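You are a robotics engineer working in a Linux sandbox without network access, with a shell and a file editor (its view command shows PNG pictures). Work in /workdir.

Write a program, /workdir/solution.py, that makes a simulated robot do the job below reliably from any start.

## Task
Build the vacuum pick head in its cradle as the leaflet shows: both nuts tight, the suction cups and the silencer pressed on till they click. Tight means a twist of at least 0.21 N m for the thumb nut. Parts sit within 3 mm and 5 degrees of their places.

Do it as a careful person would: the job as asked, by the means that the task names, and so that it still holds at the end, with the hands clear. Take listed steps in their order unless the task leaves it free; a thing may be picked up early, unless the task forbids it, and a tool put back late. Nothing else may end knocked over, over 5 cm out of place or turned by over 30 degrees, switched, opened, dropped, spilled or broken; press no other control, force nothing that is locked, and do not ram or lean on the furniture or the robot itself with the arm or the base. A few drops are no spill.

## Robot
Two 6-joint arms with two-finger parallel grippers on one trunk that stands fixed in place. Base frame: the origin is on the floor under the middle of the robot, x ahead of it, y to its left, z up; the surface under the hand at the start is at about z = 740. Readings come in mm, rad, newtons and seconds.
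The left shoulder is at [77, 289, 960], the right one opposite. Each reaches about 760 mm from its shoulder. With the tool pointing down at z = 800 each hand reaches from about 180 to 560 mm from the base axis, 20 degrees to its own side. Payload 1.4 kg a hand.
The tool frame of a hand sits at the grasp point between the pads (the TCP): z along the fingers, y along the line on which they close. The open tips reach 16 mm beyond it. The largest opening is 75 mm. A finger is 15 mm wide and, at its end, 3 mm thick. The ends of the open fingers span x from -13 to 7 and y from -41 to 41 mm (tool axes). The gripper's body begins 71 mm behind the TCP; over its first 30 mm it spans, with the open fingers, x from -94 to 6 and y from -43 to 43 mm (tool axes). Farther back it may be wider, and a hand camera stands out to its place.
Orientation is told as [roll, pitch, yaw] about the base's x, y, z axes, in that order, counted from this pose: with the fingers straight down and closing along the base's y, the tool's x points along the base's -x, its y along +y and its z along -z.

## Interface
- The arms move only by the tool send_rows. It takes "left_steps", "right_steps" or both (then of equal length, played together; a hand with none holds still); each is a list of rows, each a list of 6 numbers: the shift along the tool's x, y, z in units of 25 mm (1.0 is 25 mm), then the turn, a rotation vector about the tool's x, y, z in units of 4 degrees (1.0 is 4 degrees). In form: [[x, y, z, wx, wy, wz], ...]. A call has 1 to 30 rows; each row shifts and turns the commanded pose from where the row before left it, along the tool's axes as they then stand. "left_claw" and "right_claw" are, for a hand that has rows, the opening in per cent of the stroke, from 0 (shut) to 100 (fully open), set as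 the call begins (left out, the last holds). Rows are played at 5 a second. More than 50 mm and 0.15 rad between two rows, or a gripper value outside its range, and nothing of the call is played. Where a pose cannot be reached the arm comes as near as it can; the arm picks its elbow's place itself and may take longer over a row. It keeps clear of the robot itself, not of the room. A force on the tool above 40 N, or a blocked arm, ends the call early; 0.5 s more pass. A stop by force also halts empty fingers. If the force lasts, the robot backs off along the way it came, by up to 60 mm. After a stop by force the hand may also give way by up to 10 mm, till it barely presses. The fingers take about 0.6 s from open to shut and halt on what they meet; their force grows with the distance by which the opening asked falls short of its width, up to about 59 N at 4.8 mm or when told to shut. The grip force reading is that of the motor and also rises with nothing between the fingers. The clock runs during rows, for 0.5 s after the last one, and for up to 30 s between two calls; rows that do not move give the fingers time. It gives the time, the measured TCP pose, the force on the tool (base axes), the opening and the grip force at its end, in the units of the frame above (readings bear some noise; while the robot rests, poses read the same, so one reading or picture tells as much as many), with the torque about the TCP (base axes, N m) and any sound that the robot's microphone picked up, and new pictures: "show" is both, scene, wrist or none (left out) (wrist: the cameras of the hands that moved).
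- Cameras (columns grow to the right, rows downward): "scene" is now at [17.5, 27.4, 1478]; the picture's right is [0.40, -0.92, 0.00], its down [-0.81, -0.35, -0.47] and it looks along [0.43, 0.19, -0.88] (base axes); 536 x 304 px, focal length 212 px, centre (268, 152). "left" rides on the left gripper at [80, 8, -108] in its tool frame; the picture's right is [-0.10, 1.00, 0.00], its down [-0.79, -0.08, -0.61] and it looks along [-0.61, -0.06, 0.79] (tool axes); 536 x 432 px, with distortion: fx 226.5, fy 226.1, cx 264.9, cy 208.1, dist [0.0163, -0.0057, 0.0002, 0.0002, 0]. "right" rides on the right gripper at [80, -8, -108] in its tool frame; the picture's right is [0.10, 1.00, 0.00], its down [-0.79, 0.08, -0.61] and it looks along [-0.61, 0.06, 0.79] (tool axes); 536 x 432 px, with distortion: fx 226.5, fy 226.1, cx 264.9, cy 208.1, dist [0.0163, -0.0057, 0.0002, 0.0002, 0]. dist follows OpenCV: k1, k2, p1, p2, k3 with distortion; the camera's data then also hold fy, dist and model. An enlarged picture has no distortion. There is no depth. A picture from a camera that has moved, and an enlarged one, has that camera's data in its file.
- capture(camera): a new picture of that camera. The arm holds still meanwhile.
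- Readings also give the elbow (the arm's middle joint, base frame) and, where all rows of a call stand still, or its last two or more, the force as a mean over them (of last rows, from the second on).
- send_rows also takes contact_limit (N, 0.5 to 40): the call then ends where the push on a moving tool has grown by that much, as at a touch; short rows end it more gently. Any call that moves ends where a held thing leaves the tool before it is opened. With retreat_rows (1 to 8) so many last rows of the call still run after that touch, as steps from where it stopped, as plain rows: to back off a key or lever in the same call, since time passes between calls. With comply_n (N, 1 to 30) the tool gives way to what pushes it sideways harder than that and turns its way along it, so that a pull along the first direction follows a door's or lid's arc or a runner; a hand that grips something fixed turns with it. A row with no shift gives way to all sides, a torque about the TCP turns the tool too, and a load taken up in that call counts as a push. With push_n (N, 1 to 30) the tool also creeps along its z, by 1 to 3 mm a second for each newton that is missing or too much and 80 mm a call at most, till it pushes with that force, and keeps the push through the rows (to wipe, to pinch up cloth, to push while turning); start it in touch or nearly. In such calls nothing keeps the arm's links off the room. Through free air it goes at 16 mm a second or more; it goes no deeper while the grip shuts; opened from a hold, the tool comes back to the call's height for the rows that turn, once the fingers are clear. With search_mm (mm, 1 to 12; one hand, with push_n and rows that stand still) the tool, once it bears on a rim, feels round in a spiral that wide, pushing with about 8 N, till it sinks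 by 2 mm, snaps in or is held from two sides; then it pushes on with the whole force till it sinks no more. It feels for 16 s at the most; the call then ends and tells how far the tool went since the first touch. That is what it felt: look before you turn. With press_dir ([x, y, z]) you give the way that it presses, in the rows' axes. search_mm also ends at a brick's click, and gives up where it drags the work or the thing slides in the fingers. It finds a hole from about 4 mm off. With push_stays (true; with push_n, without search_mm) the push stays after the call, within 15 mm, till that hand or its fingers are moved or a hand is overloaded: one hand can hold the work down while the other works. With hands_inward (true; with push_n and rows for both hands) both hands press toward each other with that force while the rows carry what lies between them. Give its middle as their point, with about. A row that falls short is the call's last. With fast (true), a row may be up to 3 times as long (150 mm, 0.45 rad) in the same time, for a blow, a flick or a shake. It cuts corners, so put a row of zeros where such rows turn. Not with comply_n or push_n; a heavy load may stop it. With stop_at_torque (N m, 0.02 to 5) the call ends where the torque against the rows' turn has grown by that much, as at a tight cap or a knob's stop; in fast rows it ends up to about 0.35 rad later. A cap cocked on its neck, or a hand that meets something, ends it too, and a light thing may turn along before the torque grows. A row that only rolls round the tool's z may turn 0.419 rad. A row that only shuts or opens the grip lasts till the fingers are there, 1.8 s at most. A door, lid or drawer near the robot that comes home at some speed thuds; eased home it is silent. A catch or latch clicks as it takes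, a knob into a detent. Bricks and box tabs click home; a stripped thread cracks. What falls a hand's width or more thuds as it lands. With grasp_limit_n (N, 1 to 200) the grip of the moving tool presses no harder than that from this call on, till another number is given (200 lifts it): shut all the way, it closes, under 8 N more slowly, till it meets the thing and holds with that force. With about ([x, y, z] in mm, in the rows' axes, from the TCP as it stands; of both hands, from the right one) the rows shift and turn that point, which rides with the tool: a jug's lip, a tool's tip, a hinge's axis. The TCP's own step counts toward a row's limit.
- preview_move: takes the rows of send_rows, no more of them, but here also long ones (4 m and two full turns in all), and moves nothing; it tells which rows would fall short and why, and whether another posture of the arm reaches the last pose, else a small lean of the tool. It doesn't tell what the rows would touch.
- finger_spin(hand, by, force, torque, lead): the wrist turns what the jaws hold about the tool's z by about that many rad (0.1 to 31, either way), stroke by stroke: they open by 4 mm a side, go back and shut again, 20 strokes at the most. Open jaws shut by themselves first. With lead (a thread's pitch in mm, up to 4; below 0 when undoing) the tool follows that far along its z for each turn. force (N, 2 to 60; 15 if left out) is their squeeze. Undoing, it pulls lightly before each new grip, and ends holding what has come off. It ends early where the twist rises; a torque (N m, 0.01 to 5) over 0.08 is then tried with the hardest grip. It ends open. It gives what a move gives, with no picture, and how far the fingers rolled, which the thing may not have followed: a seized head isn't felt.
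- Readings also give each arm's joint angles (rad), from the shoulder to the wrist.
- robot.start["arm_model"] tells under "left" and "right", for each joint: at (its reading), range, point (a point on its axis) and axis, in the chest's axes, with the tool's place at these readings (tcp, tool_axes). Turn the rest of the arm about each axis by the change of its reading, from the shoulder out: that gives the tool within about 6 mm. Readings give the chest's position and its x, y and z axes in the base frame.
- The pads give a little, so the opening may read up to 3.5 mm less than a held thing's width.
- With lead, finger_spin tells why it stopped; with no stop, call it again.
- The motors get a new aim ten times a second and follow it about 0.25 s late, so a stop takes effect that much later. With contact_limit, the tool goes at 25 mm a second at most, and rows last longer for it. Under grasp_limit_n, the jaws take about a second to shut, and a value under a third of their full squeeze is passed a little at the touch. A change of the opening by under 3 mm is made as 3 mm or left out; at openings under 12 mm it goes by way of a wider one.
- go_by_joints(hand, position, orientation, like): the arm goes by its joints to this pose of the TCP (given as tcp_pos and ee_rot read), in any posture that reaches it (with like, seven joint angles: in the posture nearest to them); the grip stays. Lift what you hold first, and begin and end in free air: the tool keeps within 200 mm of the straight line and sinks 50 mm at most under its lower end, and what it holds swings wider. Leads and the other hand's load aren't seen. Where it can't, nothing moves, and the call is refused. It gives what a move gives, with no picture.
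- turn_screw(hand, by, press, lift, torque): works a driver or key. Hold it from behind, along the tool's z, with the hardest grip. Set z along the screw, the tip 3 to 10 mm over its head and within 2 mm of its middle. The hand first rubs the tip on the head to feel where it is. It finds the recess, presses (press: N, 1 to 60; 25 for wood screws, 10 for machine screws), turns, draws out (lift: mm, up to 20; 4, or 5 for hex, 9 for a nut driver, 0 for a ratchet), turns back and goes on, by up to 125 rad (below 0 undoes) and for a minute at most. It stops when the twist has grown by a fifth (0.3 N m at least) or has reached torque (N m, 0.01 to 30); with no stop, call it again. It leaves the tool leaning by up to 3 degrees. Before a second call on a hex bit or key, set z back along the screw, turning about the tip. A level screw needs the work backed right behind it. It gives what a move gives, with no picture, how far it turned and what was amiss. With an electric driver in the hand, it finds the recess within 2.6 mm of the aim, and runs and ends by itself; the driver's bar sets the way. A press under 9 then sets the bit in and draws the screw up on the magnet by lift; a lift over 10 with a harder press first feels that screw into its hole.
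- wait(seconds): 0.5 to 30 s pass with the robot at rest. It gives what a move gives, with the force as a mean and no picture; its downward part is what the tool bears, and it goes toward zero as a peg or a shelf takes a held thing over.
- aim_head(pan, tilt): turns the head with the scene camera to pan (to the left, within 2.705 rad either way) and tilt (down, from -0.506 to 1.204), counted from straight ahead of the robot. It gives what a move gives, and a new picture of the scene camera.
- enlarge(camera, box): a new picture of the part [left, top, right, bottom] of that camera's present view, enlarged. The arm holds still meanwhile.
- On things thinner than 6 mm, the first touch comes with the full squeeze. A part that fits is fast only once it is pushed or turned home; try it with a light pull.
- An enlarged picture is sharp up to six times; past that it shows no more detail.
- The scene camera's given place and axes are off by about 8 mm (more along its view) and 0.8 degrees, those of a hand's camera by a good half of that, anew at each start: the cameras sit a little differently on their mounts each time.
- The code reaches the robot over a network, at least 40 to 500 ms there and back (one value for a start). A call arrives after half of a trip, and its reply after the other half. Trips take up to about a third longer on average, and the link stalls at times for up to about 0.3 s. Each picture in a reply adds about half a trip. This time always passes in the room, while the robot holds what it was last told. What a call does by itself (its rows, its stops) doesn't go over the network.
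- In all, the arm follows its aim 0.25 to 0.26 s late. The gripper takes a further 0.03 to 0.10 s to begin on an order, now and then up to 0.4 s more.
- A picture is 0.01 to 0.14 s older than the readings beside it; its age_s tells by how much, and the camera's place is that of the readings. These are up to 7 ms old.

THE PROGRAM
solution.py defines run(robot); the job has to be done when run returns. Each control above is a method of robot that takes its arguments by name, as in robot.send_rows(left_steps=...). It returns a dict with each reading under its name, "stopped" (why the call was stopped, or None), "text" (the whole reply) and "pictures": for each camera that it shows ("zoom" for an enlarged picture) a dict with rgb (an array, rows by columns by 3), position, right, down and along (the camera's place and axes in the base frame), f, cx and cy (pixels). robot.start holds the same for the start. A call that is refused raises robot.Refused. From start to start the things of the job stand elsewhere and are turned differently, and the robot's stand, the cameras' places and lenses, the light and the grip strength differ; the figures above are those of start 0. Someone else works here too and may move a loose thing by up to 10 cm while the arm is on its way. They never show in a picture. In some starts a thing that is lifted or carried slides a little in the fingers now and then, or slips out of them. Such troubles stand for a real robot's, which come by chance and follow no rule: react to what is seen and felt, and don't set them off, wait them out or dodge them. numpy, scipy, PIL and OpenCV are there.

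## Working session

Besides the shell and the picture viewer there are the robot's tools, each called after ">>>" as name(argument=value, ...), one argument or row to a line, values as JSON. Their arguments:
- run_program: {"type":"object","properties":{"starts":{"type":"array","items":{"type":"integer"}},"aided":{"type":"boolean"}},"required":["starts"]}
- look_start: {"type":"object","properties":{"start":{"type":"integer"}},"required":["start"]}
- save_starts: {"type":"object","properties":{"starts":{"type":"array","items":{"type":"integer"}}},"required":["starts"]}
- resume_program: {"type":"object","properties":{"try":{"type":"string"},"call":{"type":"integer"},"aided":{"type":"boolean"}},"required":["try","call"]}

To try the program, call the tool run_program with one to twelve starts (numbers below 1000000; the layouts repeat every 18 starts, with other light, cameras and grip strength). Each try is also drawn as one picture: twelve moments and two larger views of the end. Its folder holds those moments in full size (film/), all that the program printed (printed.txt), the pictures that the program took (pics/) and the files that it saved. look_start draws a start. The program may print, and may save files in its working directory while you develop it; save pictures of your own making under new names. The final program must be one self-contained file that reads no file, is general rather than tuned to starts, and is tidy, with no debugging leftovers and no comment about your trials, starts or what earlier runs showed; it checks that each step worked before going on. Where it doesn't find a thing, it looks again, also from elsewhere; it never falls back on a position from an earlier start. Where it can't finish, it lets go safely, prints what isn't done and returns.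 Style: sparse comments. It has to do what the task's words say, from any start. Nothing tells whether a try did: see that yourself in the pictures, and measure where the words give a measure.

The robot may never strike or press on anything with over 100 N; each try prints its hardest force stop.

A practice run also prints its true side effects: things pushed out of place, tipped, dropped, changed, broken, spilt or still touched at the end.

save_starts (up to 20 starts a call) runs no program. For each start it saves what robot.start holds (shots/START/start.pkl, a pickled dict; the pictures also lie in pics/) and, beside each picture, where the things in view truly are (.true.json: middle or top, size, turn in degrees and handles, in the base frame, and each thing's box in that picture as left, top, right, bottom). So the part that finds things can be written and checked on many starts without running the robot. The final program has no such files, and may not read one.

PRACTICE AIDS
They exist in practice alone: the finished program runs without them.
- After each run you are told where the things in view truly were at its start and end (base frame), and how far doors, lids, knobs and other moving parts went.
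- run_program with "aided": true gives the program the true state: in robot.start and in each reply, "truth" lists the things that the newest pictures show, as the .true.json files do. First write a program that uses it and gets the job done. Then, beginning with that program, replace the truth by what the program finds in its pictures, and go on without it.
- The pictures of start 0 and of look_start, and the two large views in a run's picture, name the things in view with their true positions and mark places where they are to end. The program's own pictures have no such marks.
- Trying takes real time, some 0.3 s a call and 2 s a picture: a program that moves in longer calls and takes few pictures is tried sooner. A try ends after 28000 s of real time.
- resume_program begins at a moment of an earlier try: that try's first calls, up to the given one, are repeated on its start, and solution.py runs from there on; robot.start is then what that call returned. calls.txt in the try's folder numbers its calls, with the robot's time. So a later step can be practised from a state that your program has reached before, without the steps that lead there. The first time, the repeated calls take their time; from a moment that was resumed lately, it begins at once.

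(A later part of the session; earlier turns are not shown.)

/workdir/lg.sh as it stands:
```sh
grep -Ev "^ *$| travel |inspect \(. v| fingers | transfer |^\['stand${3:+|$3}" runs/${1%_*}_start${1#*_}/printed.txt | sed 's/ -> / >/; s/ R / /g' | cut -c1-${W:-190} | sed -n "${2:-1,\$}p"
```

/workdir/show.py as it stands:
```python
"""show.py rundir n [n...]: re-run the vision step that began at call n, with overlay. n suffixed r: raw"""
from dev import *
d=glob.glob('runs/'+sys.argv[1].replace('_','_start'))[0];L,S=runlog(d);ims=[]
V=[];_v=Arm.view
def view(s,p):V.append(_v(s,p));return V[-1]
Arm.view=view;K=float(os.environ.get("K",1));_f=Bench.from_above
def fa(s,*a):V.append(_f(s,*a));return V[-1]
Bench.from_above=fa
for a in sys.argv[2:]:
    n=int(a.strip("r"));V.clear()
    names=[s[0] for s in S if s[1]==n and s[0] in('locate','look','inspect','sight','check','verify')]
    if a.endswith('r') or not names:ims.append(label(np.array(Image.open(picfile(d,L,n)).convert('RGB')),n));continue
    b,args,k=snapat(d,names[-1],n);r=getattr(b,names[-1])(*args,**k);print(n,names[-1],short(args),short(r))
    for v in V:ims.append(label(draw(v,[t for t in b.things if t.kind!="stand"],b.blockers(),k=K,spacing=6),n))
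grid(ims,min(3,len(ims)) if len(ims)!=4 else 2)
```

>>> run_program(
  starts=[0,9,5,13,10,7,15,4],
  aided=true,
)

```text
start 0: the program ran to its end; ended at 1036 s after 790 calls; force stops 0; side effects: none; picture: runs/020_start0/film.png
truly, at the start (base frame, mm): build cradle middle [401.0, 290.0, 764.0], turned -176.0 degrees; carrier bar middle [400.0, 405.0, 782.0], turned 0.0 degrees; vacuum manifold middle [400.0, 480.0, 758.0], turned 0.0 degrees; clamp plate middle [400.0, 555.0, 759.0], turned 0.0 degrees; bronze filter middle [297.0, -184.0, 751.0], turned -43.0 degrees; cup stem middle [534.0, 110.0, 770.0], turned -61.0 degrees; bronze filter middle [450.0, -27.0, 751.0], turned 81.0 degrees; cup stem middle [544.0, 144.0, 770.0], turned -159.0 degrees; bronze filter middle [284.0, -142.0, 751.0], turned -58.0 degrees; cup stem middle [478.0, 63.0, 770.0], turned 165.0 degrees; bronze filter middle [313.0, -65.0, 751.0], turned -93.0 degrees; cup stem middle [422.0, 83.0, 770.0], turned 42.0 degrees; venturi cartridge middle [546.0, -142.0, 769.0], turned -9.0 degrees; suction cup middle [332.0, 37.0, 758.0], turned 96.0 degrees; suction cup middle [326.0, -129.0, 758.0], turned -148.0 degrees; suction cup middle [400.0, -36.0, 758.0], turned -79.0 degrees
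truly, at the end (base frame, mm): build cradle middle [401.0, 290.0, 764.0], turned -176.0 degrees; vacuum manifold middle [400.0, 290.0, 796.0], turned 4.0 degrees; clamp plate middle [400.0, 290.0, 812.0], turned 4.0 degrees; cup stem middle [534.0, 110.0, 770.0], turned -61.0 degrees; cup stem middle [478.0, 63.0, 770.0], turned 165.0 degrees; cup stem middle [422.0, 83.0, 770.0], turned 42.0 degrees; venturi cartridge middle [546.0, -142.0, 769.0], turned -9.0 degrees; suction cup middle [332.0, 37.0, 758.0], turned 96.0 degrees; suction cup middle [326.0, -129.0, 758.0], turned -148.0 degrees; suction cup middle [366.0, -157.0, 758.0], turned -79.0 degrees; thumb nut middle [275.0, 62.0, 754.0], turned 62.0 degrees; kit board middle [400.0, 200.0, 747.0], turned -90.0 degrees; head leaflet middle [695.0, 218.0, 873.0], turned -92.0 degrees; box leaflet middle [884.0, -265.0, 1493.0], turned -90.0 degrees

start 9: the program ran to its end; ended at 268 s after 188 calls; force stops 0; side effects: head venturi is still touched; picture: runs/020_start9/film.png
truly, at the start (base frame, mm): build cradle middle [370.0, 250.0, 764.0], turned -90.0 degrees; carrier bar middle [350.0, 455.0, 782.0], turned 0.0 degrees; vacuum manifold middle [350.0, 530.0, 758.0], turned 0.0 degrees; clamp plate middle [350.0, 605.0, 759.0], turned 0.0 degrees; bronze filter middle [255.0, 49.0, 751.0], turned 84.0 degrees; cup stem middle [501.0, -4.0, 770.0], turned -135.0 degrees; bronze filter middle [251.0, -114.0, 751.0], turned 116.0 degrees; cup stem middle [481.0, 220.0, 770.0], turned 173.0 degrees; bronze filter middle [332.0, -22.0, 751.0], turned -33.0 degrees; cup stem middle [438.0, 272.0, 770.0], turned -113.0 degrees; bronze filter middle [302.0, 61.0, 751.0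], turned 116.0 degrees; cup stem middle [290.0, 129.0, 770.0], turned -128.0 degrees; venturi cartridge middle [429.0, -120.0, 769.0], turned -58.0 degrees; suction cup middle [417.0, -40.0, 758.0], turned 70.0 degrees; suction cup middle [262.0, 86.0, 758.0], turned -94.0 degrees; suction cup middle [240.0, -69.0, 758.0], turned -45.0 degrees
truly, at the end (base frame, mm): build cradle middle [370.0, 250.0, 764.0], turned -90.0 degrees; carrier bar middle [370.0, 250.0, 798.0], turned -90.0 degrees; vacuum manifold middle [370.0, 250.0, 796.0], turned -90.0 degrees; clamp plate middle [350.0, 605.0, 759.0], turned 0.0 degrees; bronze filter middle [255.0, 49.0, 751.0], turned 84.0 degrees; cup stem middle [501.0, -4.0, 770.0], turned -135.0 degrees; cup stem middle [481.0, 220.0, 770.0], turned 173.0 degrees; bronze filter middle [332.0, -22.0, 751.0], turned -33.0 degrees; cup stem middle [438.0, 272.0, 770.0], turned -113.0 degrees; bronze filter middle [302.0, 61.0, 751.0], turned 116.0 degrees; cup stem middle [290.0, 129.0, 770.0], turned -128.0 degrees; venturi cartridge middle [369.0, 251.0, 909.0], turned -13.0 degrees; suction cup middle [417.0, -40.0, 758.0], turned 70.0 degrees; suction cup middle [262.0, 86.0, 758.0], turned -94.0 degrees; suction cup middle [240.0, -69.0, 758.0], turned -45.0 degrees; suction cup middle [335.0, 19.0, 758.0], turned 117.0 degrees

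start 5: the program ran to its end; ended at 174 s after 69 calls; force stops 0; side effects: none; picture: runs/020_start5/film.png
truly, at the start (base frame, mm): build cradle middle [477.0, 203.0, 764.0], turned -169.0 degrees; carrier bar middle [500.0, 405.0, 782.0], turned 0.0 degrees; vacuum manifold middle [500.0, 480.0, 758.0], turned 0.0 degrees; clamp plate middle [500.0, 555.0, 759.0], turned 0.0 degrees; bronze filter middle [415.0, -185.0, 751.0], turned -69.0 degrees; cup stem middle [641.0, -13.0, 770.0], turned 23.0 degrees; bronze filter middle [427.0, -144.0, 751.0], turned 15.0 degrees; cup stem middle [700.0, -90.0, 764.0], turned 140.0 degrees; bronze filter middle [530.0, 28.0, 751.0], turned 20.0 degrees; cup stem middle [661.0, 217.0, 770.0], turned 91.0 degrees; bronze filter middle [380.0, -68.0, 751.0], turned 83.0 degrees; cup stem middle [460.0, 91.0, 770.0], turned 128.0 degrees; venturi cartridge middle [699.0, -146.0, 749.0], turned -87.0 degrees; suction cup middle [440.0, -48.0, 758.0], turned -78.0 degrees; suction cup middle [569.0, -15.0, 758.0], turned 58.0 degrees; suction cup middle [480.0, -41.0, 758.0], turned -61.0 degrees
truly, at the end (base frame, mm): build cradle middle [477.0, 203.0, 764.0], turned -169.0 degrees; carrier bar middle [500.0, 405.0, 782.0], turned 0.0 degrees; vacuum manifold middle [500.0, 480.0, 758.0], turned 0.0 degrees; clamp plate middle [500.0, 555.0, 759.0], turned 0.0 degrees; cup stem middle [661.0, 217.0, 770.0], turned 91.0 degrees; venturi cartridge middle [699.0, -146.0, 749.0], turned -87.0 degrees; thumb nut middle [401.0, -31.0, 754.0], turned 3.0 degrees; thumb nut middle [463.0, -188.0, 754.0], turned 44.0 degrees; kit board middle [500.0, 200.0, 747.0], turned -90.0 degrees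; head leaflet middle [788.0, 187.0, 873.0], turned -91.0 degrees

start 13: the program ran to its end; ended at 144 s after 61 calls; force stops 0; side effects: none; picture: runs/020_start13/film.png
truly, at the start (base frame, mm): build cradle middle [470.0, 150.0, 764.0], turned -90.0 degrees; carrier bar middle [450.0, 355.0, 782.0], turned 0.0 degrees; vacuum manifold middle [463.0, 612.0, 752.0], turned -177.0 degrees; clamp plate middle [450.0, 505.0, 759.0], turned 0.0 degrees; bronze filter middle [376.0, -160.0, 751.0], turned -53.0 degrees; cup stem middle [531.0, -83.0, 770.0], turned 46.0 degrees; bronze filter middle [431.0, -229.0, 751.0], turned 42.0 degrees; cup stem middle [591.0, 158.0, 770.0], turned -166.0 degrees; bronze filter middle [343.0, -9.0, 751.0], turned -24.0 degrees; cup stem middle [607.0, 4.0, 770.0], turned -13.0 degrees; bronze filter middle [342.0, -200.0, 751.0], turned 23.0 degrees; cup stem middle [565.0, -179.0, 770.0], turned 90.0 degrees; venturi cartridge middle [643.0, -219.0, 749.0], turned 91.0 degrees; suction cup middle [447.0, -42.0, 758.0], turned 64.0 degrees; suction cup middle [363.0, -236.0, 758.0], turned -73.0 degrees; suction cup middle [488.0, -56.0, 758.0], turned 131.0 degrees
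truly, at the end (base frame, mm): build cradle middle [470.0, 150.0, 764.0], turned -90.0 degrees; carrier bar middle [450.0, 355.0, 782.0], turned 0.0 degrees; vacuum manifold middle [463.0, 612.0, 752.0], turned -177.0 degrees; clamp plate middle [450.0, 505.0, 759.0], turned 0.0 degrees; cup stem middle [591.0, 158.0, 770.0], turned -166.0 degrees; venturi cartridge middle [643.0, -219.0, 749.0], turned 91.0 degrees; suction cup middle [447.0, -42.0, 758.0], turned 64.0 degrees; suction cup middle [363.0, -236.0, 758.0], turned -73.0 degrees; suction cup middle [488.0, -56.0, 758.0], turned 131.0 degrees; suction cup middle [331.0, -72.0, 758.0], turned -105.0 degrees; silencer middle [464.0, -235.0, 759.0], turned -22.0 degrees; thumb nut middle [387.0, -89.0, 754.0], turned 145.0 degrees; thumb nut middle [460.0, -140.0, 754.0], turned 8.0 degrees; kit board middle [450.0, 150.0, 747.0], turned -90.0 degrees; head leaflet middle [744.0, 108.0, 873.0], turned -89.0 degrees

start 10: the program ran to its end; ended at 176 s after 78 calls; force stops 0; side effects: none; picture: runs/020_start10/film.png
truly, at the start (base frame, mm): build cradle middle [390.0, 200.0, 764.0], turned -120.0 degrees; carrier bar middle [400.0, 405.0, 782.0], turned 0.0 degrees; vacuum manifold middle [474.0, 479.0, 758.0], turned -3.0 degrees; clamp plate middle [400.0, 555.0, 759.0], turned 0.0 degrees; bronze filter middle [318.0, -158.0, 751.0], turned 137.0 degrees; cup stem middle [524.0, 223.0, 770.0], turned 96.0 degrees; bronze filter middle [469.0, -86.0, 751.0], turned -18.0 degrees; cup stem middle [547.0, -82.0, 770.0], turned 109.0 degrees; bronze filter middle [395.0, -211.0, 747.0], turned 178.0 degrees; cup stem middle [589.0, 55.0, 752.0], turned -99.0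 degrees; bronze filter middle [403.0, -110.0, 751.0], turned -79.0 degrees; cup stem middle [236.0, -168.0, 770.0], turned 39.0 degrees; venturi cartridge middle [515.0, -172.0, 769.0], turned 90.0 degrees; suction cup middle [443.0, -152.0, 758.0], turned 78.0 degrees; suction cup middle [280.0, -149.0, 758.0], turned 73.0 degrees; suction cup middle [329.0, -192.0, 758.0], turned -97.0 degrees
truly, at the end (base frame, mm): build cradle middle [390.0, 200.0, 764.0], turned -120.0 degrees; carrier bar middle [400.0, 405.0, 782.0], turned 0.0 degrees; vacuum manifold middle [474.0, 479.0, 758.0], turned -3.0 degrees; clamp plate middle [400.0, 555.0, 759.0], turned 0.0 degrees; cup stem middle [524.0, 223.0, 770.0], turned 96.0 degrees; thumb nut middle [392.0, -43.0, 754.0], turned 34.0 degrees; thumb nut middle [280.0, -81.0, 754.0], turned 120.0 degrees; kit board middle [400.0, 200.0, 747.0], turned -90.0 degrees; head leaflet middle [697.0, 200.0, 873.0], turned -87.0 degrees; blue t-shirt middle [581.0, -350.0, 762.0], its own corners (two of the hem, then the upper outer ends) [[741.0, -460.0, 780.0], [471.0, -451.0, 774.0], [424.0, -328.0, 760.0], [719.0, -304.0, 776.0]], the middle of its top edge [546.0, -226.0, 784.0], 23% lying open; laundry basket middle [585.0, -350.0, 765.0], turned -90.0 degrees

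start 7: the program ran to its end; ended at 194 s after 72 calls; force stops 0; side effects: none; picture: runs/020_start7/film.png
truly, at the start (base frame, mm): build cradle middle [325.0, 232.0, 764.0], turned 174.0 degrees; carrier bar middle [350.0, 455.0, 782.0], turned 0.0 degrees; vacuum manifold middle [350.0, 530.0, 758.0], turned 0.0 degrees; clamp plate middle [350.0, 605.0, 759.0], turned 0.0 degrees; bronze filter middle [241.0, -105.0, 751.0], turned -103.0 degrees; cup stem middle [452.0, 345.0, 770.0], turned -63.0 degrees; bronze filter middle [375.0, 53.0, 751.0], turned -46.0 degrees; cup stem middle [425.0, 16.0, 770.0], turned 151.0 degrees; bronze filter middle [289.0, 0.0, 751.0], turned -3.0 degrees; cup stem middle [541.0, 234.0, 761.0], turned -107.0 degrees; bronze filter middle [351.0, -47.0, 751.0], turned 85.0 degrees; cup stem middle [432.0, -102.0, 770.0], turned 40.0 degrees; venturi cartridge middle [546.0, -146.0, 749.0], turned 90.0 degrees; suction cup middle [228.0, 71.0, 758.0], turned 63.0 degrees; suction cup middle [223.0, -149.0, 758.0], turned -65.0 degrees; suction cup middle [291.0, -68.0, 758.0], turned -17.0 degrees
truly, at the end (base frame, mm): build cradle middle [325.0, 232.0, 764.0], turned 174.0 degrees; carrier bar middle [350.0, 455.0, 782.0], turned 0.0 degrees; vacuum manifold middle [350.0, 530.0, 758.0], turned 0.0 degrees; clamp plate middle [350.0, 605.0, 759.0], turned 0.0 degrees; cup stem middle [452.0, 345.0, 770.0], turned -63.0 degrees; cup stem middle [541.0, 234.0, 761.0], turned -107.0 degrees; venturi cartridge middle [546.0, -146.0, 749.0], turned 90.0 degrees; suction cup middle [228.0, 71.0, 758.0], turned 63.0 degrees; suction cup middle [223.0, -149.0, 758.0], turned -65.0 degrees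; suction cup middle [291.0, -68.0, 758.0], turned -17.0 degrees; suction cup middle [322.0, -114.0, 758.0], turned 36.0 degrees; thumb nut middle [327.0, 28.0, 754.0], turned 175.0 degrees; thumb nut middle [235.0, -55.0, 754.0], turned 90.0 degrees; kit board middle [350.0, 250.0, 747.0], turned -90.0 degrees; head leaflet middle [640.0, 250.0, 873.0], turned -90.0 degrees; box leaflet middle [834.0, -215.0, 1493.0], turned -90.0 degrees

start 15: the program ran to its end; ended at 152 s after 65 calls; force stops 0; side effects: none; picture: runs/020_start15/film.png
truly, at the start (base frame, mm): build cradle middle [320.0, 100.0, 764.0], turned -90.0 degrees; carrier bar middle [300.0, 305.0, 782.0], turned 0.0 degrees; vacuum manifold middle [300.0, 380.0, 758.0], turned 0.0 degrees; clamp plate middle [300.0, 455.0, 759.0], turned 0.0 degrees; bronze filter middle [218.0, -272.0, 751.0], turned -113.0 degrees; cup stem middle [486.0, -66.0, 759.0], turned 47.0 degrees; bronze filter middle [299.0, -151.0, 751.0], turned -175.0 degrees; cup stem middle [449.0, -17.0, 770.0], turned 154.0 degrees; bronze filter middle [330.0, -272.0, 751.0], turned -164.0 degrees; cup stem middle [416.0, 25.0, 770.0], turned -105.0 degrees; bronze filter middle [223.0, -67.0, 751.0], turned 93.0 degrees; cup stem middle [498.0, -222.0, 746.0], turned 129.0 degrees; venturi cartridge middle [415.0, -272.0, 769.0], turned 90.0 degrees; suction cup middle [196.0, -151.0, 758.0], turned 51.0 degrees; suction cup middle [315.0, -196.0, 758.0], turned 39.0 degrees; suction cup middle [272.0, -283.0, 758.0], turned 43.0 degrees
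truly, at the end (base frame, mm): build cradle middle [320.0, 100.0, 764.0], turned -90.0 degrees; carrier bar middle [300.0, 305.0, 782.0], turned 0.0 degrees; vacuum manifold middle [300.0, 380.0, 758.0], turned 0.0 degrees; clamp plate middle [300.0, 455.0, 759.0], turned 0.0 degrees; cup stem middle [486.0, -66.0, 759.0], turned 47.0 degrees; cup stem middle [498.0, -222.0, 746.0], turned 129.0 degrees; venturi cartridge middle [415.0, -272.0, 769.0], turned 90.0 degrees; suction cup middle [196.0, -151.0, 758.0], turned 51.0 degrees; suction cup middle [315.0, -196.0, 758.0], turned 39.0 degrees; suction cup middle [272.0, -283.0, 758.0], turned 43.0 degrees; suction cup middle [368.0, -188.0, 758.0], turned 165.0 degrees; thumb nut middle [240.0, -204.0, 754.0], turned 131.0 degrees; kit board middle [300.0, 100.0, 747.0], turned -90.0 degrees; box leaflet middle [784.0, -365.0, 1493.0], turned -90.0 degrees; head leaflet middle [595.0, 117.0, 873.0], turned -92.0 degrees

start 4: the program ran to its end; ended at 72 s after 27 calls; force stops 0; side effects: none; picture: runs/020_start4/film.png
truly, at the start (base frame, mm): build cradle middle [420.0, 200.0, 764.0], turned -90.0 degrees; carrier bar middle [400.0, 405.0, 782.0], turned 0.0 degrees; vacuum manifold middle [400.0, 480.0, 758.0], turned 0.0 degrees; clamp plate middle [400.0, 555.0, 759.0], turned 0.0 degrees; bronze filter middle [289.0, -181.0, 751.0], turned -156.0 degrees; cup stem middle [575.0, -92.0, 764.0], turned 29.0 degrees; bronze filter middle [379.0, -201.0, 751.0], turned 151.0 degrees; cup stem middle [552.0, 9.0, 770.0], turned -160.0 degrees; bronze filter middle [330.0, 37.0, 751.0], turned -53.0 degrees; cup stem middle [549.0, 178.0, 770.0], turned 31.0 degrees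; bronze filter middle [322.0, -9.0, 751.0], turned 170.0 degrees; cup stem middle [323.0, -237.0, 746.0], turned 179.0 degrees; venturi cartridge middle [249.0, -69.0, 769.0], turned -106.0 degrees; suction cup middle [288.0, -91.0, 758.0], turned 148.0 degrees; suction cup middle [464.0, 17.0, 758.0], turned 33.0 degrees; suction cup middle [370.0, -161.0, 758.0], turned -49.0 degrees
truly, at the end (base frame, mm): build cradle middle [420.0, 200.0, 764.0], turned -90.0 degrees; carrier bar middle [400.0, 405.0, 782.0], turned 0.0 degrees; vacuum manifold middle [400.0, 480.0, 758.0], turned 0.0 degrees; clamp plate middle [400.0, 555.0, 759.0], turned 0.0 degrees; bronze filter middle [289.0, -181.0, 751.0], turned -156.0 degrees; cup stem middle [575.0, -92.0, 764.0], turned 29.0 degrees; bronze filter middle [379.0, -201.0, 751.0], turned 151.0 degrees; cup stem middle [552.0, 9.0, 770.0], turned -160.0 degrees; bronze filter middle [330.0, 37.0, 751.0], turned -53.0 degrees; cup stem middle [549.0, 178.0, 770.0], turned 31.0 degrees; bronze filter middle [322.0, -9.0, 751.0], turned 170.0 degrees; cup stem middle [323.0, -237.0, 746.0], turned 179.0 degrees; venturi cartridge middle [249.0, -69.0, 769.0], turned -106.0 degrees; suction cup middle [288.0, -91.0, 758.0], turned 148.0 degrees; suction cup middle [464.0, 17.0, 758.0], turned 33.0 degrees; suction cup middle [370.0, -161.0, 758.0], turned -49.0 degrees
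```

```bash
cd /workdir; for s in 0 9 5 13 10 7 15 4; do echo "== $s"; grep -v "^ *$" runs/020_start$s/printed.txt | tail -2 | cut -c1-400; done; sh lg.sh 020_9 '$!d;p' >/dev/null; sh lg.sh 020_9 '' ' reach ' | tail -42
```

```text
== 0
<run_path>.Failed: the nut could not be fitted
real 2006 cpu 85
== 9
<run_path>.Failed: out of the left arm's reach
real 506 cpu 42
== 5
['stem[460.3,104.0,746.0]', 'cartridge[681.9,-133.0,747.9]/90.5', 'stem[703.6,-75.6,740.0]', 'stem[661.4,231.4,746.0]'] {'stem': 1}
real 437 cpu 124
== 13
['stem[578.9,158.2,746.0]', 'stem[593.8,3.7,746.0]', 'cartridge[607.1,-220.7,747.0]/90.1', 'stem[518.2,-82.9,746.0]'] {'stem': 1}
real 394 cpu 108
== 10
['stem[544.3,220.8,746.0]', 'stem[565.3,-83.8,746.0]', 'cartridge[533.3,-174.4,746.0]', 'filter[412.6,-218.2,747.1]/90.1', 'stem[254.3,-169.3,746.0]'] {'stem': 1}
real 496 cpu 154
== 7
['stem[453.0,342.6,746.0]', 'stem[425.1,13.1,746.0]', 'cartridge[523.3,-150.0,749.0]/89.0', 'stem[431.6,-105.2,746.0]', 'stem[523.3,231.4,744.9]/47.3'] {}
real 463 cpu 132
== 15
['stem[413.4,21.6,746.0]', 'stem[446.3,-20.7,746.0]', 'cartridge[406.7,-262.1,750.0]/38.4'] {'stem': 2, 'nut': 1}
real 387 cpu 107
== 4
['cartridge[240.6,-70.2,746.0]', 'stem[566.9,-89.2,740.0]', 'stem[537.8,180.5,746.0]', 'stem[543.4,11.7,746.0]', 'stem[520.2,-202.0,753.0]/91.7'] {}
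real 201 cpu 53
  179-179 sight  >(0.82 0.82) off [0.6,-0.7,26.8] tilt [-0.2,0.3] grip [1.2,-0.1,41.4] [-0.3,0.3] 
  180-180 work  >14.24 off [1.5,0.2,14.2] F [-3.2,0.5,0.9]  
 178-180 enter  >  
  181-181 work  >0.29 off [-0.1,0.2,0.3] F [1.6,-0.6,7.4]  
  182-182 sight  >(0.83 0.89) off [0.9,9.3,4.0] tilt [-4.0,-25.6] grip [-8.1,-0.4,38.4] [25.4,1.0] 
  183-183 work  >!a move was refused: row 1 steps farther than a row can; nothing moved ? 
 181-183 feed  >!a move was refused: row 1 steps farther than a row can; nothing moved  
a move was refused: row 1 steps farther than a row can; nothing moved
out of the left arm's reach
out of the left arm's reach
Traceback (most recent call last):
  File "solution.py", line 1975, in harness
    try:f(r)
        ~^^^
  File "solution.py", line 1994, in job
    b.attempt(Thing(kind,cr.world([x,0,z]),cr.R),rim-z)
    ~~~~~~~~~^^^^^^^^^^^^^^^^^^^^^^^^^^^^^^^^^^^^^^^^^^
  File "solution.py", line 1961, in g
    try:r=f(self,*a,**k);return r
          ~^^^^^^^^^^^^^
  File "solution.py", line 1902, in attempt
    self.recover()
    ~~~~~~~~~~~~^^
  File "solution.py", line 1961, in g
    try:r=f(self,*a,**k);return r
          ~^^^^^^^^^^^^^
  File "solution.py", line 1876, in recover
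    self.put_down(arm, min(places, key=lambda t: self.stance(arm, t, arm.way, True)[0]))
    ~~~~~~~~~~~~~^^^^^^^^^^^^^^^^^^^^^^^^^^^^^^^^^^^^^^^^^^^^^^^^^^^^^^^^^^^^^^^^^^^^^^^
  File "solution.py", line 1961, in g
    try:r=f(self,*a,**k);return r
          ~^^^^^^^^^^^^^
  File "solution.py", line 1545, in put_down
    self.travel(arm, arm.solve(p + self.lift(thing) * UP, R), speed=0.7)
    ~~~~~~~~~~~^^^^^^^^^^^^^^^^^^^^^^^^^^^^^^^^^^^^^^^^^^^^^^^^^^^^^^^^^
  File "solution.py", line 1961, in g
    try:r=f(self,*a,**k);return r
          ~^^^^^^^^^^^^^
  File "solution.py", line 1175, in travel
    raise Failed(f"out of the {arm.side} arm's reach")
<run_path>.Failed: out of the left arm's reach
real 506 cpu 42sed: -e expression #1, char 6: extra characters after command
```

```bash
cd /workdir && W=170 sh lg.sh 020_0 '' ' reach |sight|locate| inspect| look ' | sed -n '14,75p'
```

```text
 53-57 enter  >  
  58-58 work  >26.69 off [-0.5,0.4,26.7] F [0.5,0.2,-1.3]  
  59-59 work  >10.38 off [-0.4,-0.4,10.4] F [0.4,-0.2,-0.8]  
  60-60 work  >-2.10 off [0.3,-0.4,-2.1] F [2.0,1.2,1.9]  
 58-62 feed  >  
  65-65 check  >[0.0,0.1,-1.6]  
 65-65 seated  >True  
38-65 attempt (manifold[417.1,291.7,784.0] 50) > t=95.8 
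  66-75 pick (L filter[460.7,-23.8,772.2]/1.0 g10) >  
 66-75 fetch  >L  
 76-78 bring  >  
the filter is held too deep
  80-88 put_down (L filter[362.0,-20.0,746.0]) >  
 79-88 recover () >  
  89-99 pick (L filter[364.3,-18.4,775.9] g0) >  
 89-99 fetch  >L  
 100-102 bring  >  
  106-106 work  >0.62 off [-0.6,1.4,0.6] F [-0.7,-0.6,3.7]  
 103-107 enter  >  
   filter px 73.06426411982326 0.0
 110-110 seated  >True  
66-110 attempt (filter[455.0,293.8,786.5] 21.50) > t=159.1 4s
  111-124 pick (L stem[557.6,144.5,774.5] g20) >  
 111-124 fetch  >L  
 125-127 bring  >  
  130-130 work  >6.01 off [-0.6,0.4,6.0] F [2.0,-0.7,0.7]  
 128-130 enter  >  
  131-131 work  >-1.56 off [-0.8,-0.1,-1.6] F [1.0,-0.3,5.3]  
 131-132 feed  >  
  136-136 check  >[-0.1,0.0,-2.6]  
 136-136 seated  >True  
111-136 attempt (stem[455.0,293.8,796.5] 11.50) > t=192.7 3s
  137-145 pick (L plate[415.1,555.1,801.4]/1.1 g0) >  
 137-145 fetch  >L  
 146-149 bring  >  
  157-157 work  >19.25 off [0.4,-0.4,19.2] F [-6.3,-0.9,-1.1]  
 153-157 enter  >  
  158-158 work  >3.17 off [-0.3,-0.3,3.2] F [0.4,0.1,0.6]  
  159-159 work  >-1.40 off [-0.1,-0.7,-1.4] F [-2.3,-1.6,3.8]  
 158-161 feed  >  
  165-165 check  >[0.1,0.1,-1.7]  
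 165-165 seated  >True  
137-165 attempt (plate[417.1,291.7,808.0] 26) > t=230.8 3s
  166-174 pick (L nut[301.7,-0.2,777.2]/1.4 g0) >  
 166-174 fetch  >L  
 175-177 bring  >  
  181-181 work  >17.94 off [-0.4,0.2,17.9] F [-0.5,0.2,4.0]  
  192-192 work  >17.39 off [-0.4,0.6,17.4] F [-8.5,1.0,2.9]  
  204-204 work  >7.74 off [-1.3,0.8,7.7] F [-10.5,-0.1,-0.5]  
 178-204 enter  >  
  212-212 check  >[-1.0,0.4,8.6]  
   stroke 0 [-1.0,0.4,8.6] 0.09 29.4 [0.9,3.0,-5.4] [7.3,-1.4,2.2] 295.6 
  221-221 check  >[-0.5,0.1,7.8]  
   stroke 1 [-0.5,0.1,7.8] 0.08 27.6 [0.4,2.3,-0.1] [6.5,-0.2,1.6] 309.1 
  227-227 check  >[-0.6,0.2,7.5]  
   stroke 2 [-0.6,0.2,7.5] 0.08 29.2 [0.8,3.2,-3.9] [5.7,-0.9,0.3] 319.9 
  233-233 check  >[-0.6,0.2,6.7]  
   stroke 3 [-0.6,0.2,6.7] 0.1 29.0 [0.5,3.1,-3.2] [6.0,0.3,1.6] 330.5 
  241-241 check  >[-0.3,0.1,5.9]  
   stroke 4 [-0.3,0.1,5.9] 0.08 27.6 [0.7,2.6,0.3] [7.4,-0.2,3.4] 342.9 
  247-247 check  >[-0.3,0.2,5.7]  
   stroke 5 [-0.3,0.2,5.7] 0.08 29.4 [0.5,3.1,-4.2] [6.0,-0.2,0.5] 353.7 
```

```bash
cd /workdir && W=150 sh lg.sh 020_0 '' ' reach |sight|locate| inspect| look | check ' | sed -n '70,170p' | cut -c1-120
```

```text
   stroke 10 [-0.2,0.1,1.7] 0.04 23.7 [-6.4,-8.0,-6.8] [0.2,0.0,0.4] 408.3 stopped in row 13 (left hand): the held thing
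   stroke 11 [-0.5,0.1,1.2] -0.02 13.6 [20.0,-5.8,2.7] [6.4,0.1,0.5] 418.3 stopped in row 9 (left hand): the held thing 
 208-287 tighten (L nut[534.9,298.4,817.2] nut[534.9,298.4,816.0]) >!a move was refused: row 1 steps farther than a row 
a move was refused: row 1 steps farther than a row can; nothing moved
    303-302 examine  >(nut[476.2,-66.8,761.4]/92.4 nut[298.1,-88.4,759.6]/80.1) (stem[437.1,83.5,746.0] stem[455.0,293.8
    304-303 examine  >(nut[617.5,275.4,754.0]/85.4) (stem[437.1,83.5,746.0] stem[455.0,293.8,796.5] stem[493.1,63.2,746.
    305-304 examine  >() (stem[437.1,83.5,746.0] stem[455.0,293.8,796.5] stem[493.1,63.2,746.0]) 
    306-305 examine  >() (stem[437.1,83.5,746.0] stem[455.0,293.8,796.5] stem[493.1,63.2,746.0]) 
   301-305 scan  >(nut[476.2,-66.8,761.4]/92.4 nut[298.1,-88.4,759.6]/80.1)  
    308-307 examine  >(nut[298.1,-88.4,759.6]/80.1) (stem[437.1,83.5,746.0] stem[455.0,293.8,796.5] stem[493.1,63.2,746.
    309-308 examine  >() (stem[437.1,83.5,746.0] stem[455.0,293.8,796.5] stem[493.1,63.2,746.0]) 
    310-309 examine  >() (stem[437.1,83.5,746.0] stem[455.0,293.8,796.5] stem[493.1,63.2,746.0]) 
    311-310 examine  >() (stem[437.1,83.5,746.0] stem[455.0,293.8,796.5] stem[493.1,63.2,746.0]) 
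   306-310 scan  >(nut[298.1,-88.4,759.6]/80.1)  2s
    313-312 examine  >(nut[298.1,-88.4,759.6]/80.1) (stem[437.1,83.5,746.0] stem[455.0,293.8,796.5] stem[493.1,63.2,746.
    314-313 examine  >() (stem[437.1,83.5,746.0] stem[455.0,293.8,796.5] stem[493.1,63.2,746.0]) 
    315-314 examine  >() (stem[437.1,83.5,746.0] stem[455.0,293.8,796.5] stem[493.1,63.2,746.0]) 
    316-315 examine  >() (stem[437.1,83.5,746.0] stem[455.0,293.8,796.5] stem[493.1,63.2,746.0]) 
   311-315 scan  >(nut[298.1,-88.4,759.6]/80.1)  
    318-317 examine  >() (stem[437.1,83.5,746.0] stem[455.0,293.8,796.5] stem[493.1,63.2,746.0]) 
    319-318 examine  >() (stem[437.1,83.5,746.0] stem[455.0,293.8,796.5] stem[493.1,63.2,746.0]) 
    320-319 examine  >() (stem[437.1,83.5,746.0] stem[455.0,293.8,796.5] stem[493.1,63.2,746.0]) 
    321-321 examine  >() (stem[437.1,83.5,746.0] stem[455.0,293.8,796.5] stem[493.1,63.2,746.0]) 
   316-321 scan  >()  
    327-326 examine  >() (stem[437.1,83.5,746.0] stem[455.0,293.8,796.5] stem[493.1,63.2,746.0]) 
    328-327 examine  >() (stem[437.1,83.5,746.0] stem[455.0,293.8,796.5] stem[493.1,63.2,746.0]) 
    329-328 examine  >() (stem[437.1,83.5,746.0] stem[455.0,293.8,796.5] stem[493.1,63.2,746.0]) 
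    330-329 examine  >() (stem[437.1,83.5,746.0] stem[455.0,293.8,796.5] stem[493.1,63.2,746.0]) 
   322-329 scan  >()  4s
    332-331 examine  >() (stem[437.1,83.5,746.0] stem[455.0,293.8,796.5] stem[493.1,63.2,746.0]) 
    333-332 examine  >() (stem[437.1,83.5,746.0] stem[455.0,293.8,796.5] stem[493.1,63.2,746.0]) 
    334-333 examine  >() (stem[437.1,83.5,746.0] stem[455.0,293.8,796.5] stem[493.1,63.2,746.0]) 
    335-334 examine  >() (stem[437.1,83.5,746.0] stem[455.0,293.8,796.5] stem[493.1,63.2,746.0]) 
   330-334 scan  >()  2s
  291-334 search (nut [534.9,298.4,817.2]) >  15s
 288-334 recover () >  15s
  335-345 pick (L nut[285.3,-82.9,775.7]/1.5 g0) >  
 335-345 fetch  >L  
 346-348 bring  >  
  355-355 work  >17.57 off [-2.0,0.2,17.6] F [-5.3,-0.1,2.0]  
  362-362 work  >18.13 off [0.2,-0.2,18.1] F [-6.8,0.0,2.8]  
  368-368 work  >17.39 off [-1.5,0.7,17.4] F [-10.6,0.6,1.8]  
  376-376 work  >17.14 off [-1.3,0.2,17.1] F [-10.1,-1.3,2.5]  
  382-382 work  >17.47 off [-1.3,0.3,17.5] F [-3.7,1.2,3.5]  
  388-388 work  >17.25 off [-0.9,0.3,17.2] F [-10.9,-0.5,1.5]  
  404-404 work  >17.56 off [-2.1,1.1,17.6] F [-0.4,0.2,3.3]  
  411-411 work  >18.13 off [-0.3,0.0,18.1] F [-10.3,0.1,3.3]  
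 349-414 enter  >!the nut would not go in  2s
the nut would not go in
  417-425 put_down (L nut[410.0,28.0,746.0]) >  
 415-425 recover () >  
the nut slipped out of the fingers
    451-450 examine  >() (stem[455.0,293.8,796.5] stem[493.1,63.2,746.0] nut[406.2,30.5,746.0]) 
    452-451 examine  >() (stem[455.0,293.8,796.5] stem[493.1,63.2,746.0] nut[406.2,30.5,746.0]) 
    453-452 examine  >() (stem[455.0,293.8,796.5] stem[493.1,63.2,746.0] nut[406.2,30.5,746.0]) 
    454-453 examine  >() (stem[455.0,293.8,796.5] stem[493.1,63.2,746.0] nut[406.2,30.5,746.0]) 
   449-453 scan  >()  3s
    456-455 examine  >() (stem[455.0,293.8,796.5] stem[493.1,63.2,746.0] nut[406.2,30.5,746.0]) 
    457-456 examine  >() (stem[455.0,293.8,796.5] stem[493.1,63.2,746.0] nut[406.2,30.5,746.0]) 
    458-457 examine  >() (stem[455.0,293.8,796.5] stem[493.1,63.2,746.0] nut[406.2,30.5,746.0]) 
    459-459 examine  >() (stem[455.0,293.8,796.5] stem[493.1,63.2,746.0] nut[406.2,30.5,746.0]) 
   454-459 scan  >()  2s
    463-462 examine  >() (stem[455.0,293.8,796.5] stem[493.1,63.2,746.0] nut[406.2,30.5,746.0]) 
    464-463 examine  >() (stem[455.0,293.8,796.5] stem[493.1,63.2,746.0] nut[406.2,30.5,746.0]) 
    465-464 examine  >() (stem[455.0,293.8,796.5] stem[493.1,63.2,746.0] nut[406.2,30.5,746.0]) 
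    466-465 examine  >() (stem[455.0,293.8,796.5] stem[493.1,63.2,746.0] nut[406.2,30.5,746.0]) 
   460-465 scan  >()  
    469-468 examine  >() (stem[455.0,293.8,796.5] stem[493.1,63.2,746.0] nut[406.2,30.5,746.0]) 
    470-469 examine  >() (stem[455.0,293.8,796.5] stem[493.1,63.2,746.0] nut[406.2,30.5,746.0]) 
    471-470 examine  >() (stem[455.0,293.8,796.5] stem[493.1,63.2,746.0] nut[406.2,30.5,746.0]) 
    472-471 examine  >() (stem[455.0,293.8,796.5] stem[493.1,63.2,746.0] nut[406.2,30.5,746.0]) 
   466-471 scan  >()  
    475-474 examine  >() (stem[455.0,293.8,796.5] stem[493.1,63.2,746.0] nut[406.2,30.5,746.0]) 
    476-475 examine  >() (stem[455.0,293.8,796.5] stem[493.1,63.2,746.0] nut[406.2,30.5,746.0]) 
    477-477 examine  >() (stem[455.0,293.8,796.5] stem[493.1,63.2,746.0] nut[406.2,30.5,746.0]) 
    479-478 examine  >() (stem[455.0,293.8,796.5] stem[493.1,63.2,746.0] nut[406.2,30.5,746.0]) 
   472-478 scan  >()  
    482-481 examine  >() (stem[455.0,293.8,796.5] stem[493.1,63.2,746.0] nut[406.2,30.5,746.0]) 
    483-482 examine  >() (stem[455.0,293.8,796.5] stem[493.1,63.2,746.0] nut[406.2,30.5,746.0]) 
    484-483 examine  >() (stem[455.0,293.8,796.5] stem[493.1,63.2,746.0] nut[406.2,30.5,746.0]) 
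    485-484 examine  >() (stem[455.0,293.8,796.5] stem[493.1,63.2,746.0] nut[406.2,30.5,746.0]) 
   479-484 scan  >()  
  439-484 search (nut [408.1,28.3,775.7]) >  13s
 436-484 recover () >  13s
  485-492 pick (L nut[403.6,34.0,774.3]/1.8 g0) >  
 485-492 fetch  >L  
 493-495 bring  >  
  501-501 work  >17.41 off [0.8,1.0,17.4] F [-7.8,0.0,4.9]  
  508-508 work  >16.45 off [-1.0,0.5,16.4] F [-4.6,0.5,4.9]  
  524-524 work  >17.12 off [-0.8,1.3,17.1] F [-9.0,-0.4,2.2]  
  536-536 work  >17.40 off [-1.5,-0.2,17.4] F [-5.4,-0.3,2.4]  
  545-545 work  >17.14 off [-1.2,-0.5,17.1] F [-8.2,0.5,2.6]  
  551-551 work  >16.70 off [-0.7,-0.4,16.7] F [-8.6,0.4,1.8]  
  563-563 work  >18.23 off [-0.1,0.5,18.2] F [-5.1,-0.1,2.4]  
  578-578 work  >17.47 off [-1.8,0.5,17.5] F [6.0,1.2,4.6]  
 496-581 enter  >!the nut would not go in  3s
the nut would not go in
  583-591 put_down (L nut[290.0,64.0,746.0]) >  
 582-591 recover () >  
  592-600 pick (L nut[290.8,64.0,778.2] g0) >  
 592-600 fetch  >L  
```

```bash
cd /workdir && grep "stroke" runs/020_start0/printed.txt | sed -n '6,12p' | cut -c1-420; cat calls.py; python calls.py 020_0 268 287
```

```text
   stroke 5 [-0.3,0.2,5.7] 0.08 29.4 [0.5,3.1,-4.2] [6.0,-0.2,0.5] 353.7 
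   stroke 6 [-0.3,0.2,4.9] 0.11 28.5 [0.6,2.5,-2.7] [5.7,-0.6,1.9] 364.5 
   stroke 7 [-0.3,0.1,4.1] 0.08 28.3 [0.8,3.2,-2.1] [2.2,-1.2,1.4] 375.6 
   stroke 8 [-0.4,0.1,3.3] 0.1 29.4 [0.6,2.4,-1.4] [9.9,-0.3,0.9] 386.2 
   stroke 9 [-0.3,0.1,2.6] 0.06 27.6 [-0.4,1.2,-2.0] [-1.2,0.4,1.0] 396.8 
   stroke 10 [-0.2,0.1,1.7] 0.04 23.7 [-6.4,-8.0,-6.8] [0.2,0.0,0.4] 408.3 stopped in row 13 (left hand): the held thing left the tool; the commanded pose is now the measured one
   stroke 11 [-0.5,0.1,1.2] -0.02 13.6 [20.0,-5.8,2.7] [6.4,0.1,0.5] 418.3 stopped in row 9 (left hand): the held thing left the tool; the commanded pose is now the measured one
from dev import *
d=glob.glob('runs/'+sys.argv[1].replace('_','_start'))[0];L,S=runlog(d);s=sys.argv[4] if len(sys.argv)>4 else 'left'
for n in range(int(sys.argv[2]),min(len(L),int(sys.argv[3])+1)):
    nm,k,r=L[n]
    if isinstance(r,dict) and s+'_tcp_pos' in r and nm not in('capture','enlarge'):print(n,r['t'],len(k.get(s+'_steps',[])),r[s+'_tcp_pos'],r[s+'_ee_rot'],r[s+'_force'],r[s+'_moment'][2],r[s+'_finger_gap'],r[s+'_grip_force'],r.get('heard') or '',(r['stopped'] or '')[:70])
268 387.4 2 [519.1, 296.9, 841.5] [0.016, 0.019, -2.046] [0.6, -0.8, -0.7] 0.01 44.4 0.1  
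269 390.8 13 [517.1, 297.2, 836.3] [-0.019, -0.026, 1.597] [4.9, 0.2, -2.0] -0.11 44.4 0.2  
270 391.8 1 [517.8, 299.0, 840.7] [-0.033, -0.028, 1.609] [8.0, 0.2, 1.0] 0.01 44.4 0.0  
272 393.5 2 [518.6, 298.2, 839.6] [-0.038, -0.026, 1.609] [5.6, 0.5, -0.2] -0.01 29.7 0.0  
273 396.8 13 [518.5, 294.5, 840.2] [0.014, 0.021, -2.047] [-1.2, 0.4, 1.0] 0.06 27.6 6.4  
274 398.0 2 [518.5, 295.2, 840.6] [0.014, 0.023, -2.047] [0.4, 0.0, -0.7] 0.02 43.7 0.1  
275 401.4 13 [516.1, 298.2, 836.0] [-0.019, -0.024, 1.601] [4.7, -0.6, 0.1] -0.06 43.7 0.0  
276 402.4 1 [517.9, 298.5, 839.3] [-0.03, -0.028, 1.611] [1.9, 0.6, -0.5] 0.0 43.7 0.0  
278 404.5 2 [518.8, 296.5, 838.5] [-0.038, -0.028, 1.611] [4.1, -0.5, -0.2] -0.02 29.4 15.5  
279 408.3 13 [512.6, 285.1, 834.3] [0.004, -0.021, -2.048] [0.2, 0.0, 0.4] 0.04 23.7 5.3  stopped in row 13 (left hand): the held thing left the tool; the comma
280 409.4 2 [512.6, 285.3, 835.6] [0.004, -0.021, -2.048] [-1.2, -0.5, -1.5] 0.01 44.4 0.1  
281 412.8 13 [518.6, 297.4, 837.1] [-0.023, -0.028, 1.599] [8.3, 0.4, -1.0] -0.08 44.4 0.0  
282 413.7 1 [517.6, 298.3, 838.6] [-0.032, -0.031, 1.609] [9.4, 1.3, -0.8] -0.06 44.4 0.1  
284 415.8 2 [518.8, 298.4, 836.9] [-0.037, -0.028, 1.617] [4.0, 0.6, -0.4] -0.05 27.6 12.6  
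285 418.3 13 [539.7, 290.0, 842.6] [0.042, -0.117, -0.454] [6.4, 0.1, 0.5] -0.02 13.6 0.1  stopped in row 9 (left hand): the held thing left the tool; the comman
286 419.5 2 [535.4, 290.0, 842.6] [0.033, -0.101, -0.452] [-5.1, -0.2, -1.2] -0.04 44.4 0.1  
```

```bash
cd /workdir && export OMP_NUM_THREADS=1 && sh lg.sh 020_0 '' ' reach |locate| inspect| look |examine' | awk '{split($1,a,"-"); if(a[1]>=175 && a[1]<=212) print}' | cut -c1-150; cat show2.sh
```

```text
  177-177 sight  >(0.92 0.92) off [-1.8,4.7,42.2] tilt [1.7,-2.1] grip [1.7,-0.2,19.1] [-1.2,0.6] 
 175-177 bring  >  
  180-180 sight  >(0.94 0.94) off [0.5,-0.9,20.4] tilt [0.2,-0.1] grip [1.7,-0.2,19.0] [-1.2,0.7] 
  181-181 work  >17.94 off [-0.4,0.2,17.9] F [-0.5,0.2,4.0]  
  182-182 sight  >(0.95 0.94) off [0.3,-0.5,18.2] tilt [0.2,-0.0] grip [1.7,-0.2,19.0] [-1.2,0.8] 
  186-186 sight  >(0.95 0.94) off [2.5,-0.7,20.2] tilt [-0.3,0.1] grip [1.8,-0.2,19.0] [-1.2,0.8] 
  191-191 sight  >(0.94 0.93) off [0.1,0.7,21.4] tilt [0.1,-0.0] grip [1.7,-0.2,19.0] [-1.2,0.9] 
  192-192 work  >17.39 off [-0.4,0.6,17.4] F [-8.5,1.0,2.9]  
  193-193 sight  >(0.95 0.93) off [0.4,1.2,18.1] tilt [0.0,-0.0] grip [1.8,-0.2,19.0] [-1.2,0.9] 
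  200-200 sight  >(0.95 0.93) off [1.7,0.9,21.0] tilt [-0.2,0.0] grip [1.8,-0.2,19.0] [-1.2,0.9] 
  203-203 sight  >(0.94 0.94) off [0.8,0.5,21.8] tilt [0.0,-0.0] grip [1.7,-0.2,19.0] [-1.2,0.9] 
  204-204 work  >7.74 off [-1.3,0.8,7.7] F [-10.5,-0.1,-0.5]  
 178-204 enter  >  
  212-212 check  >[-1.0,0.4,8.6]  
 208-287 tighten (L nut[534.9,298.4,817.2] nut[534.9,298.4,816.0]) >!a move was refused: row 1 steps farther than a row can; nothing moved  2s
# usage: show2.sh "019_7 145 159" "019_2 237" ... -> tmp/a.png
i=0; for a in "$@"; do python show.py $a; cp tmp/a.png tmp/s$i.png; i=$((i+1)); done
python -c "
from PIL import Image
I=[Image.open(f'tmp/s{k}.png') for k in range($i)];W=Image.new('RGB',(max(i.width for i in I),sum(i.height for i in I)));y=0
for i in I:W.paste(i,(0,y));y+=i.height
W.save('tmp/a.png')"
```

```bash
cd /workdir && export OMP_NUM_THREADS=1 && sh show2.sh "020_0 182 221r 283r" "020_9 179 182r 182"; python calls.py 020_0 178 204
```

```text
182 sight (L nut[534.9,298.4,816.0]) (0.95 0.94)
179 sight (L cartridge[366.8,254.2,786.5]) (0.82 0.82)
182 sight (L cartridge[366.8,254.2,786.5]) (0.83 0.89)
178 253.3 7 [515.1, 297.2, 852.9] [-0.001, -0.064, 0.993] [1.4, 0.2, 1.4] 0.01 28.5 59.1  
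179 254.4 1 [516.8, 298.2, 855.2] [-0.005, -0.071, 0.993] [5.9, 0.4, -0.2] 0.02 28.5 58.9  
181 257.4 9 [517.0, 296.7, 852.1] [-0.007, -0.072, 0.997] [-0.5, 0.2, 4.0] 0.06 28.5 59.0  
183 259.3 3 [517.4, 296.5, 853.3] [-0.007, -0.07, 0.999] [2.2, 1.4, 2.2] -0.01 28.5 59.4  
184 260.6 3 [515.2, 297.3, 856.8] [0.0, -0.064, 0.998] [-3.3, 0.0, -1.7] 0.01 28.5 58.6  
185 261.6 1 [515.6, 296.6, 855.0] [0.002, -0.07, 0.998] [3.8, 1.4, 0.2] -0.02 28.5 59.0  
187 263.1 1 [514.5, 295.3, 853.0] [0.005, -0.063, 0.995] [-6.9, -0.4, -0.6] -0.03 28.5 59.4  
188 264.0 1 [515.6, 295.9, 854.0] [0.002, -0.067, 1.002] [1.2, 1.3, -0.1] -0.03 28.5 58.9  
189 265.0 1 [518.4, 296.7, 855.9] [-0.007, -0.069, 1.002] [-1.2, -0.8, -1.6] 0.07 28.5 58.9  
190 265.9 1 [517.4, 295.7, 855.9] [-0.005, -0.07, 0.998] [1.8, -0.5, -0.1] 0.03 28.5 59.7  
192 268.9 9 [517.0, 295.5, 852.0] [-0.005, -0.07, 1.0] [-8.5, 1.0, 2.9] 0.03 28.5 58.7  
194 270.7 3 [516.9, 295.4, 853.0] [-0.007, -0.068, 1.002] [-5.3, 0.2, 0.5] 0.0 28.5 58.9  
195 272.1 3 [515.8, 295.6, 855.9] [-0.004, -0.065, 1.002] [-3.9, -0.3, -1.9] -0.02 28.5 59.1  
196 273.1 1 [517.1, 297.9, 855.1] [-0.003, -0.072, 1.003] [-5.3, -1.5, -1.8] 0.01 28.5 58.6  
197 274.0 1 [516.2, 295.7, 855.5] [-0.003, -0.068, 1.0] [-0.5, -0.2, -0.7] 0.03 28.5 59.4  
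198 275.0 1 [516.0, 297.9, 855.6] [-0.001, -0.068, 1.005] [-5.4, -1.1, -2.6] 0.03 28.5 59.6  
199 275.9 1 [516.4, 295.6, 855.3] [-0.002, -0.068, 1.0] [-5.5, 0.4, -1.1] 0.04 28.5 59.4  
201 277.4 1 [516.0, 297.8, 854.8] [-0.002, -0.065, 1.004] [-6.1, -0.1, -1.1] 0.02 28.5 58.6  
202 278.5 1 [517.2, 296.3, 857.0] [-0.005, -0.07, 0.997] [4.1, 0.1, -1.2] 0.02 28.5 59.2  
204 281.5 9 [518.2, 296.4, 842.4] [-0.001, -0.067, 1.004] [-10.5, -0.1, -0.5] 0.14 28.5 59.5  
```

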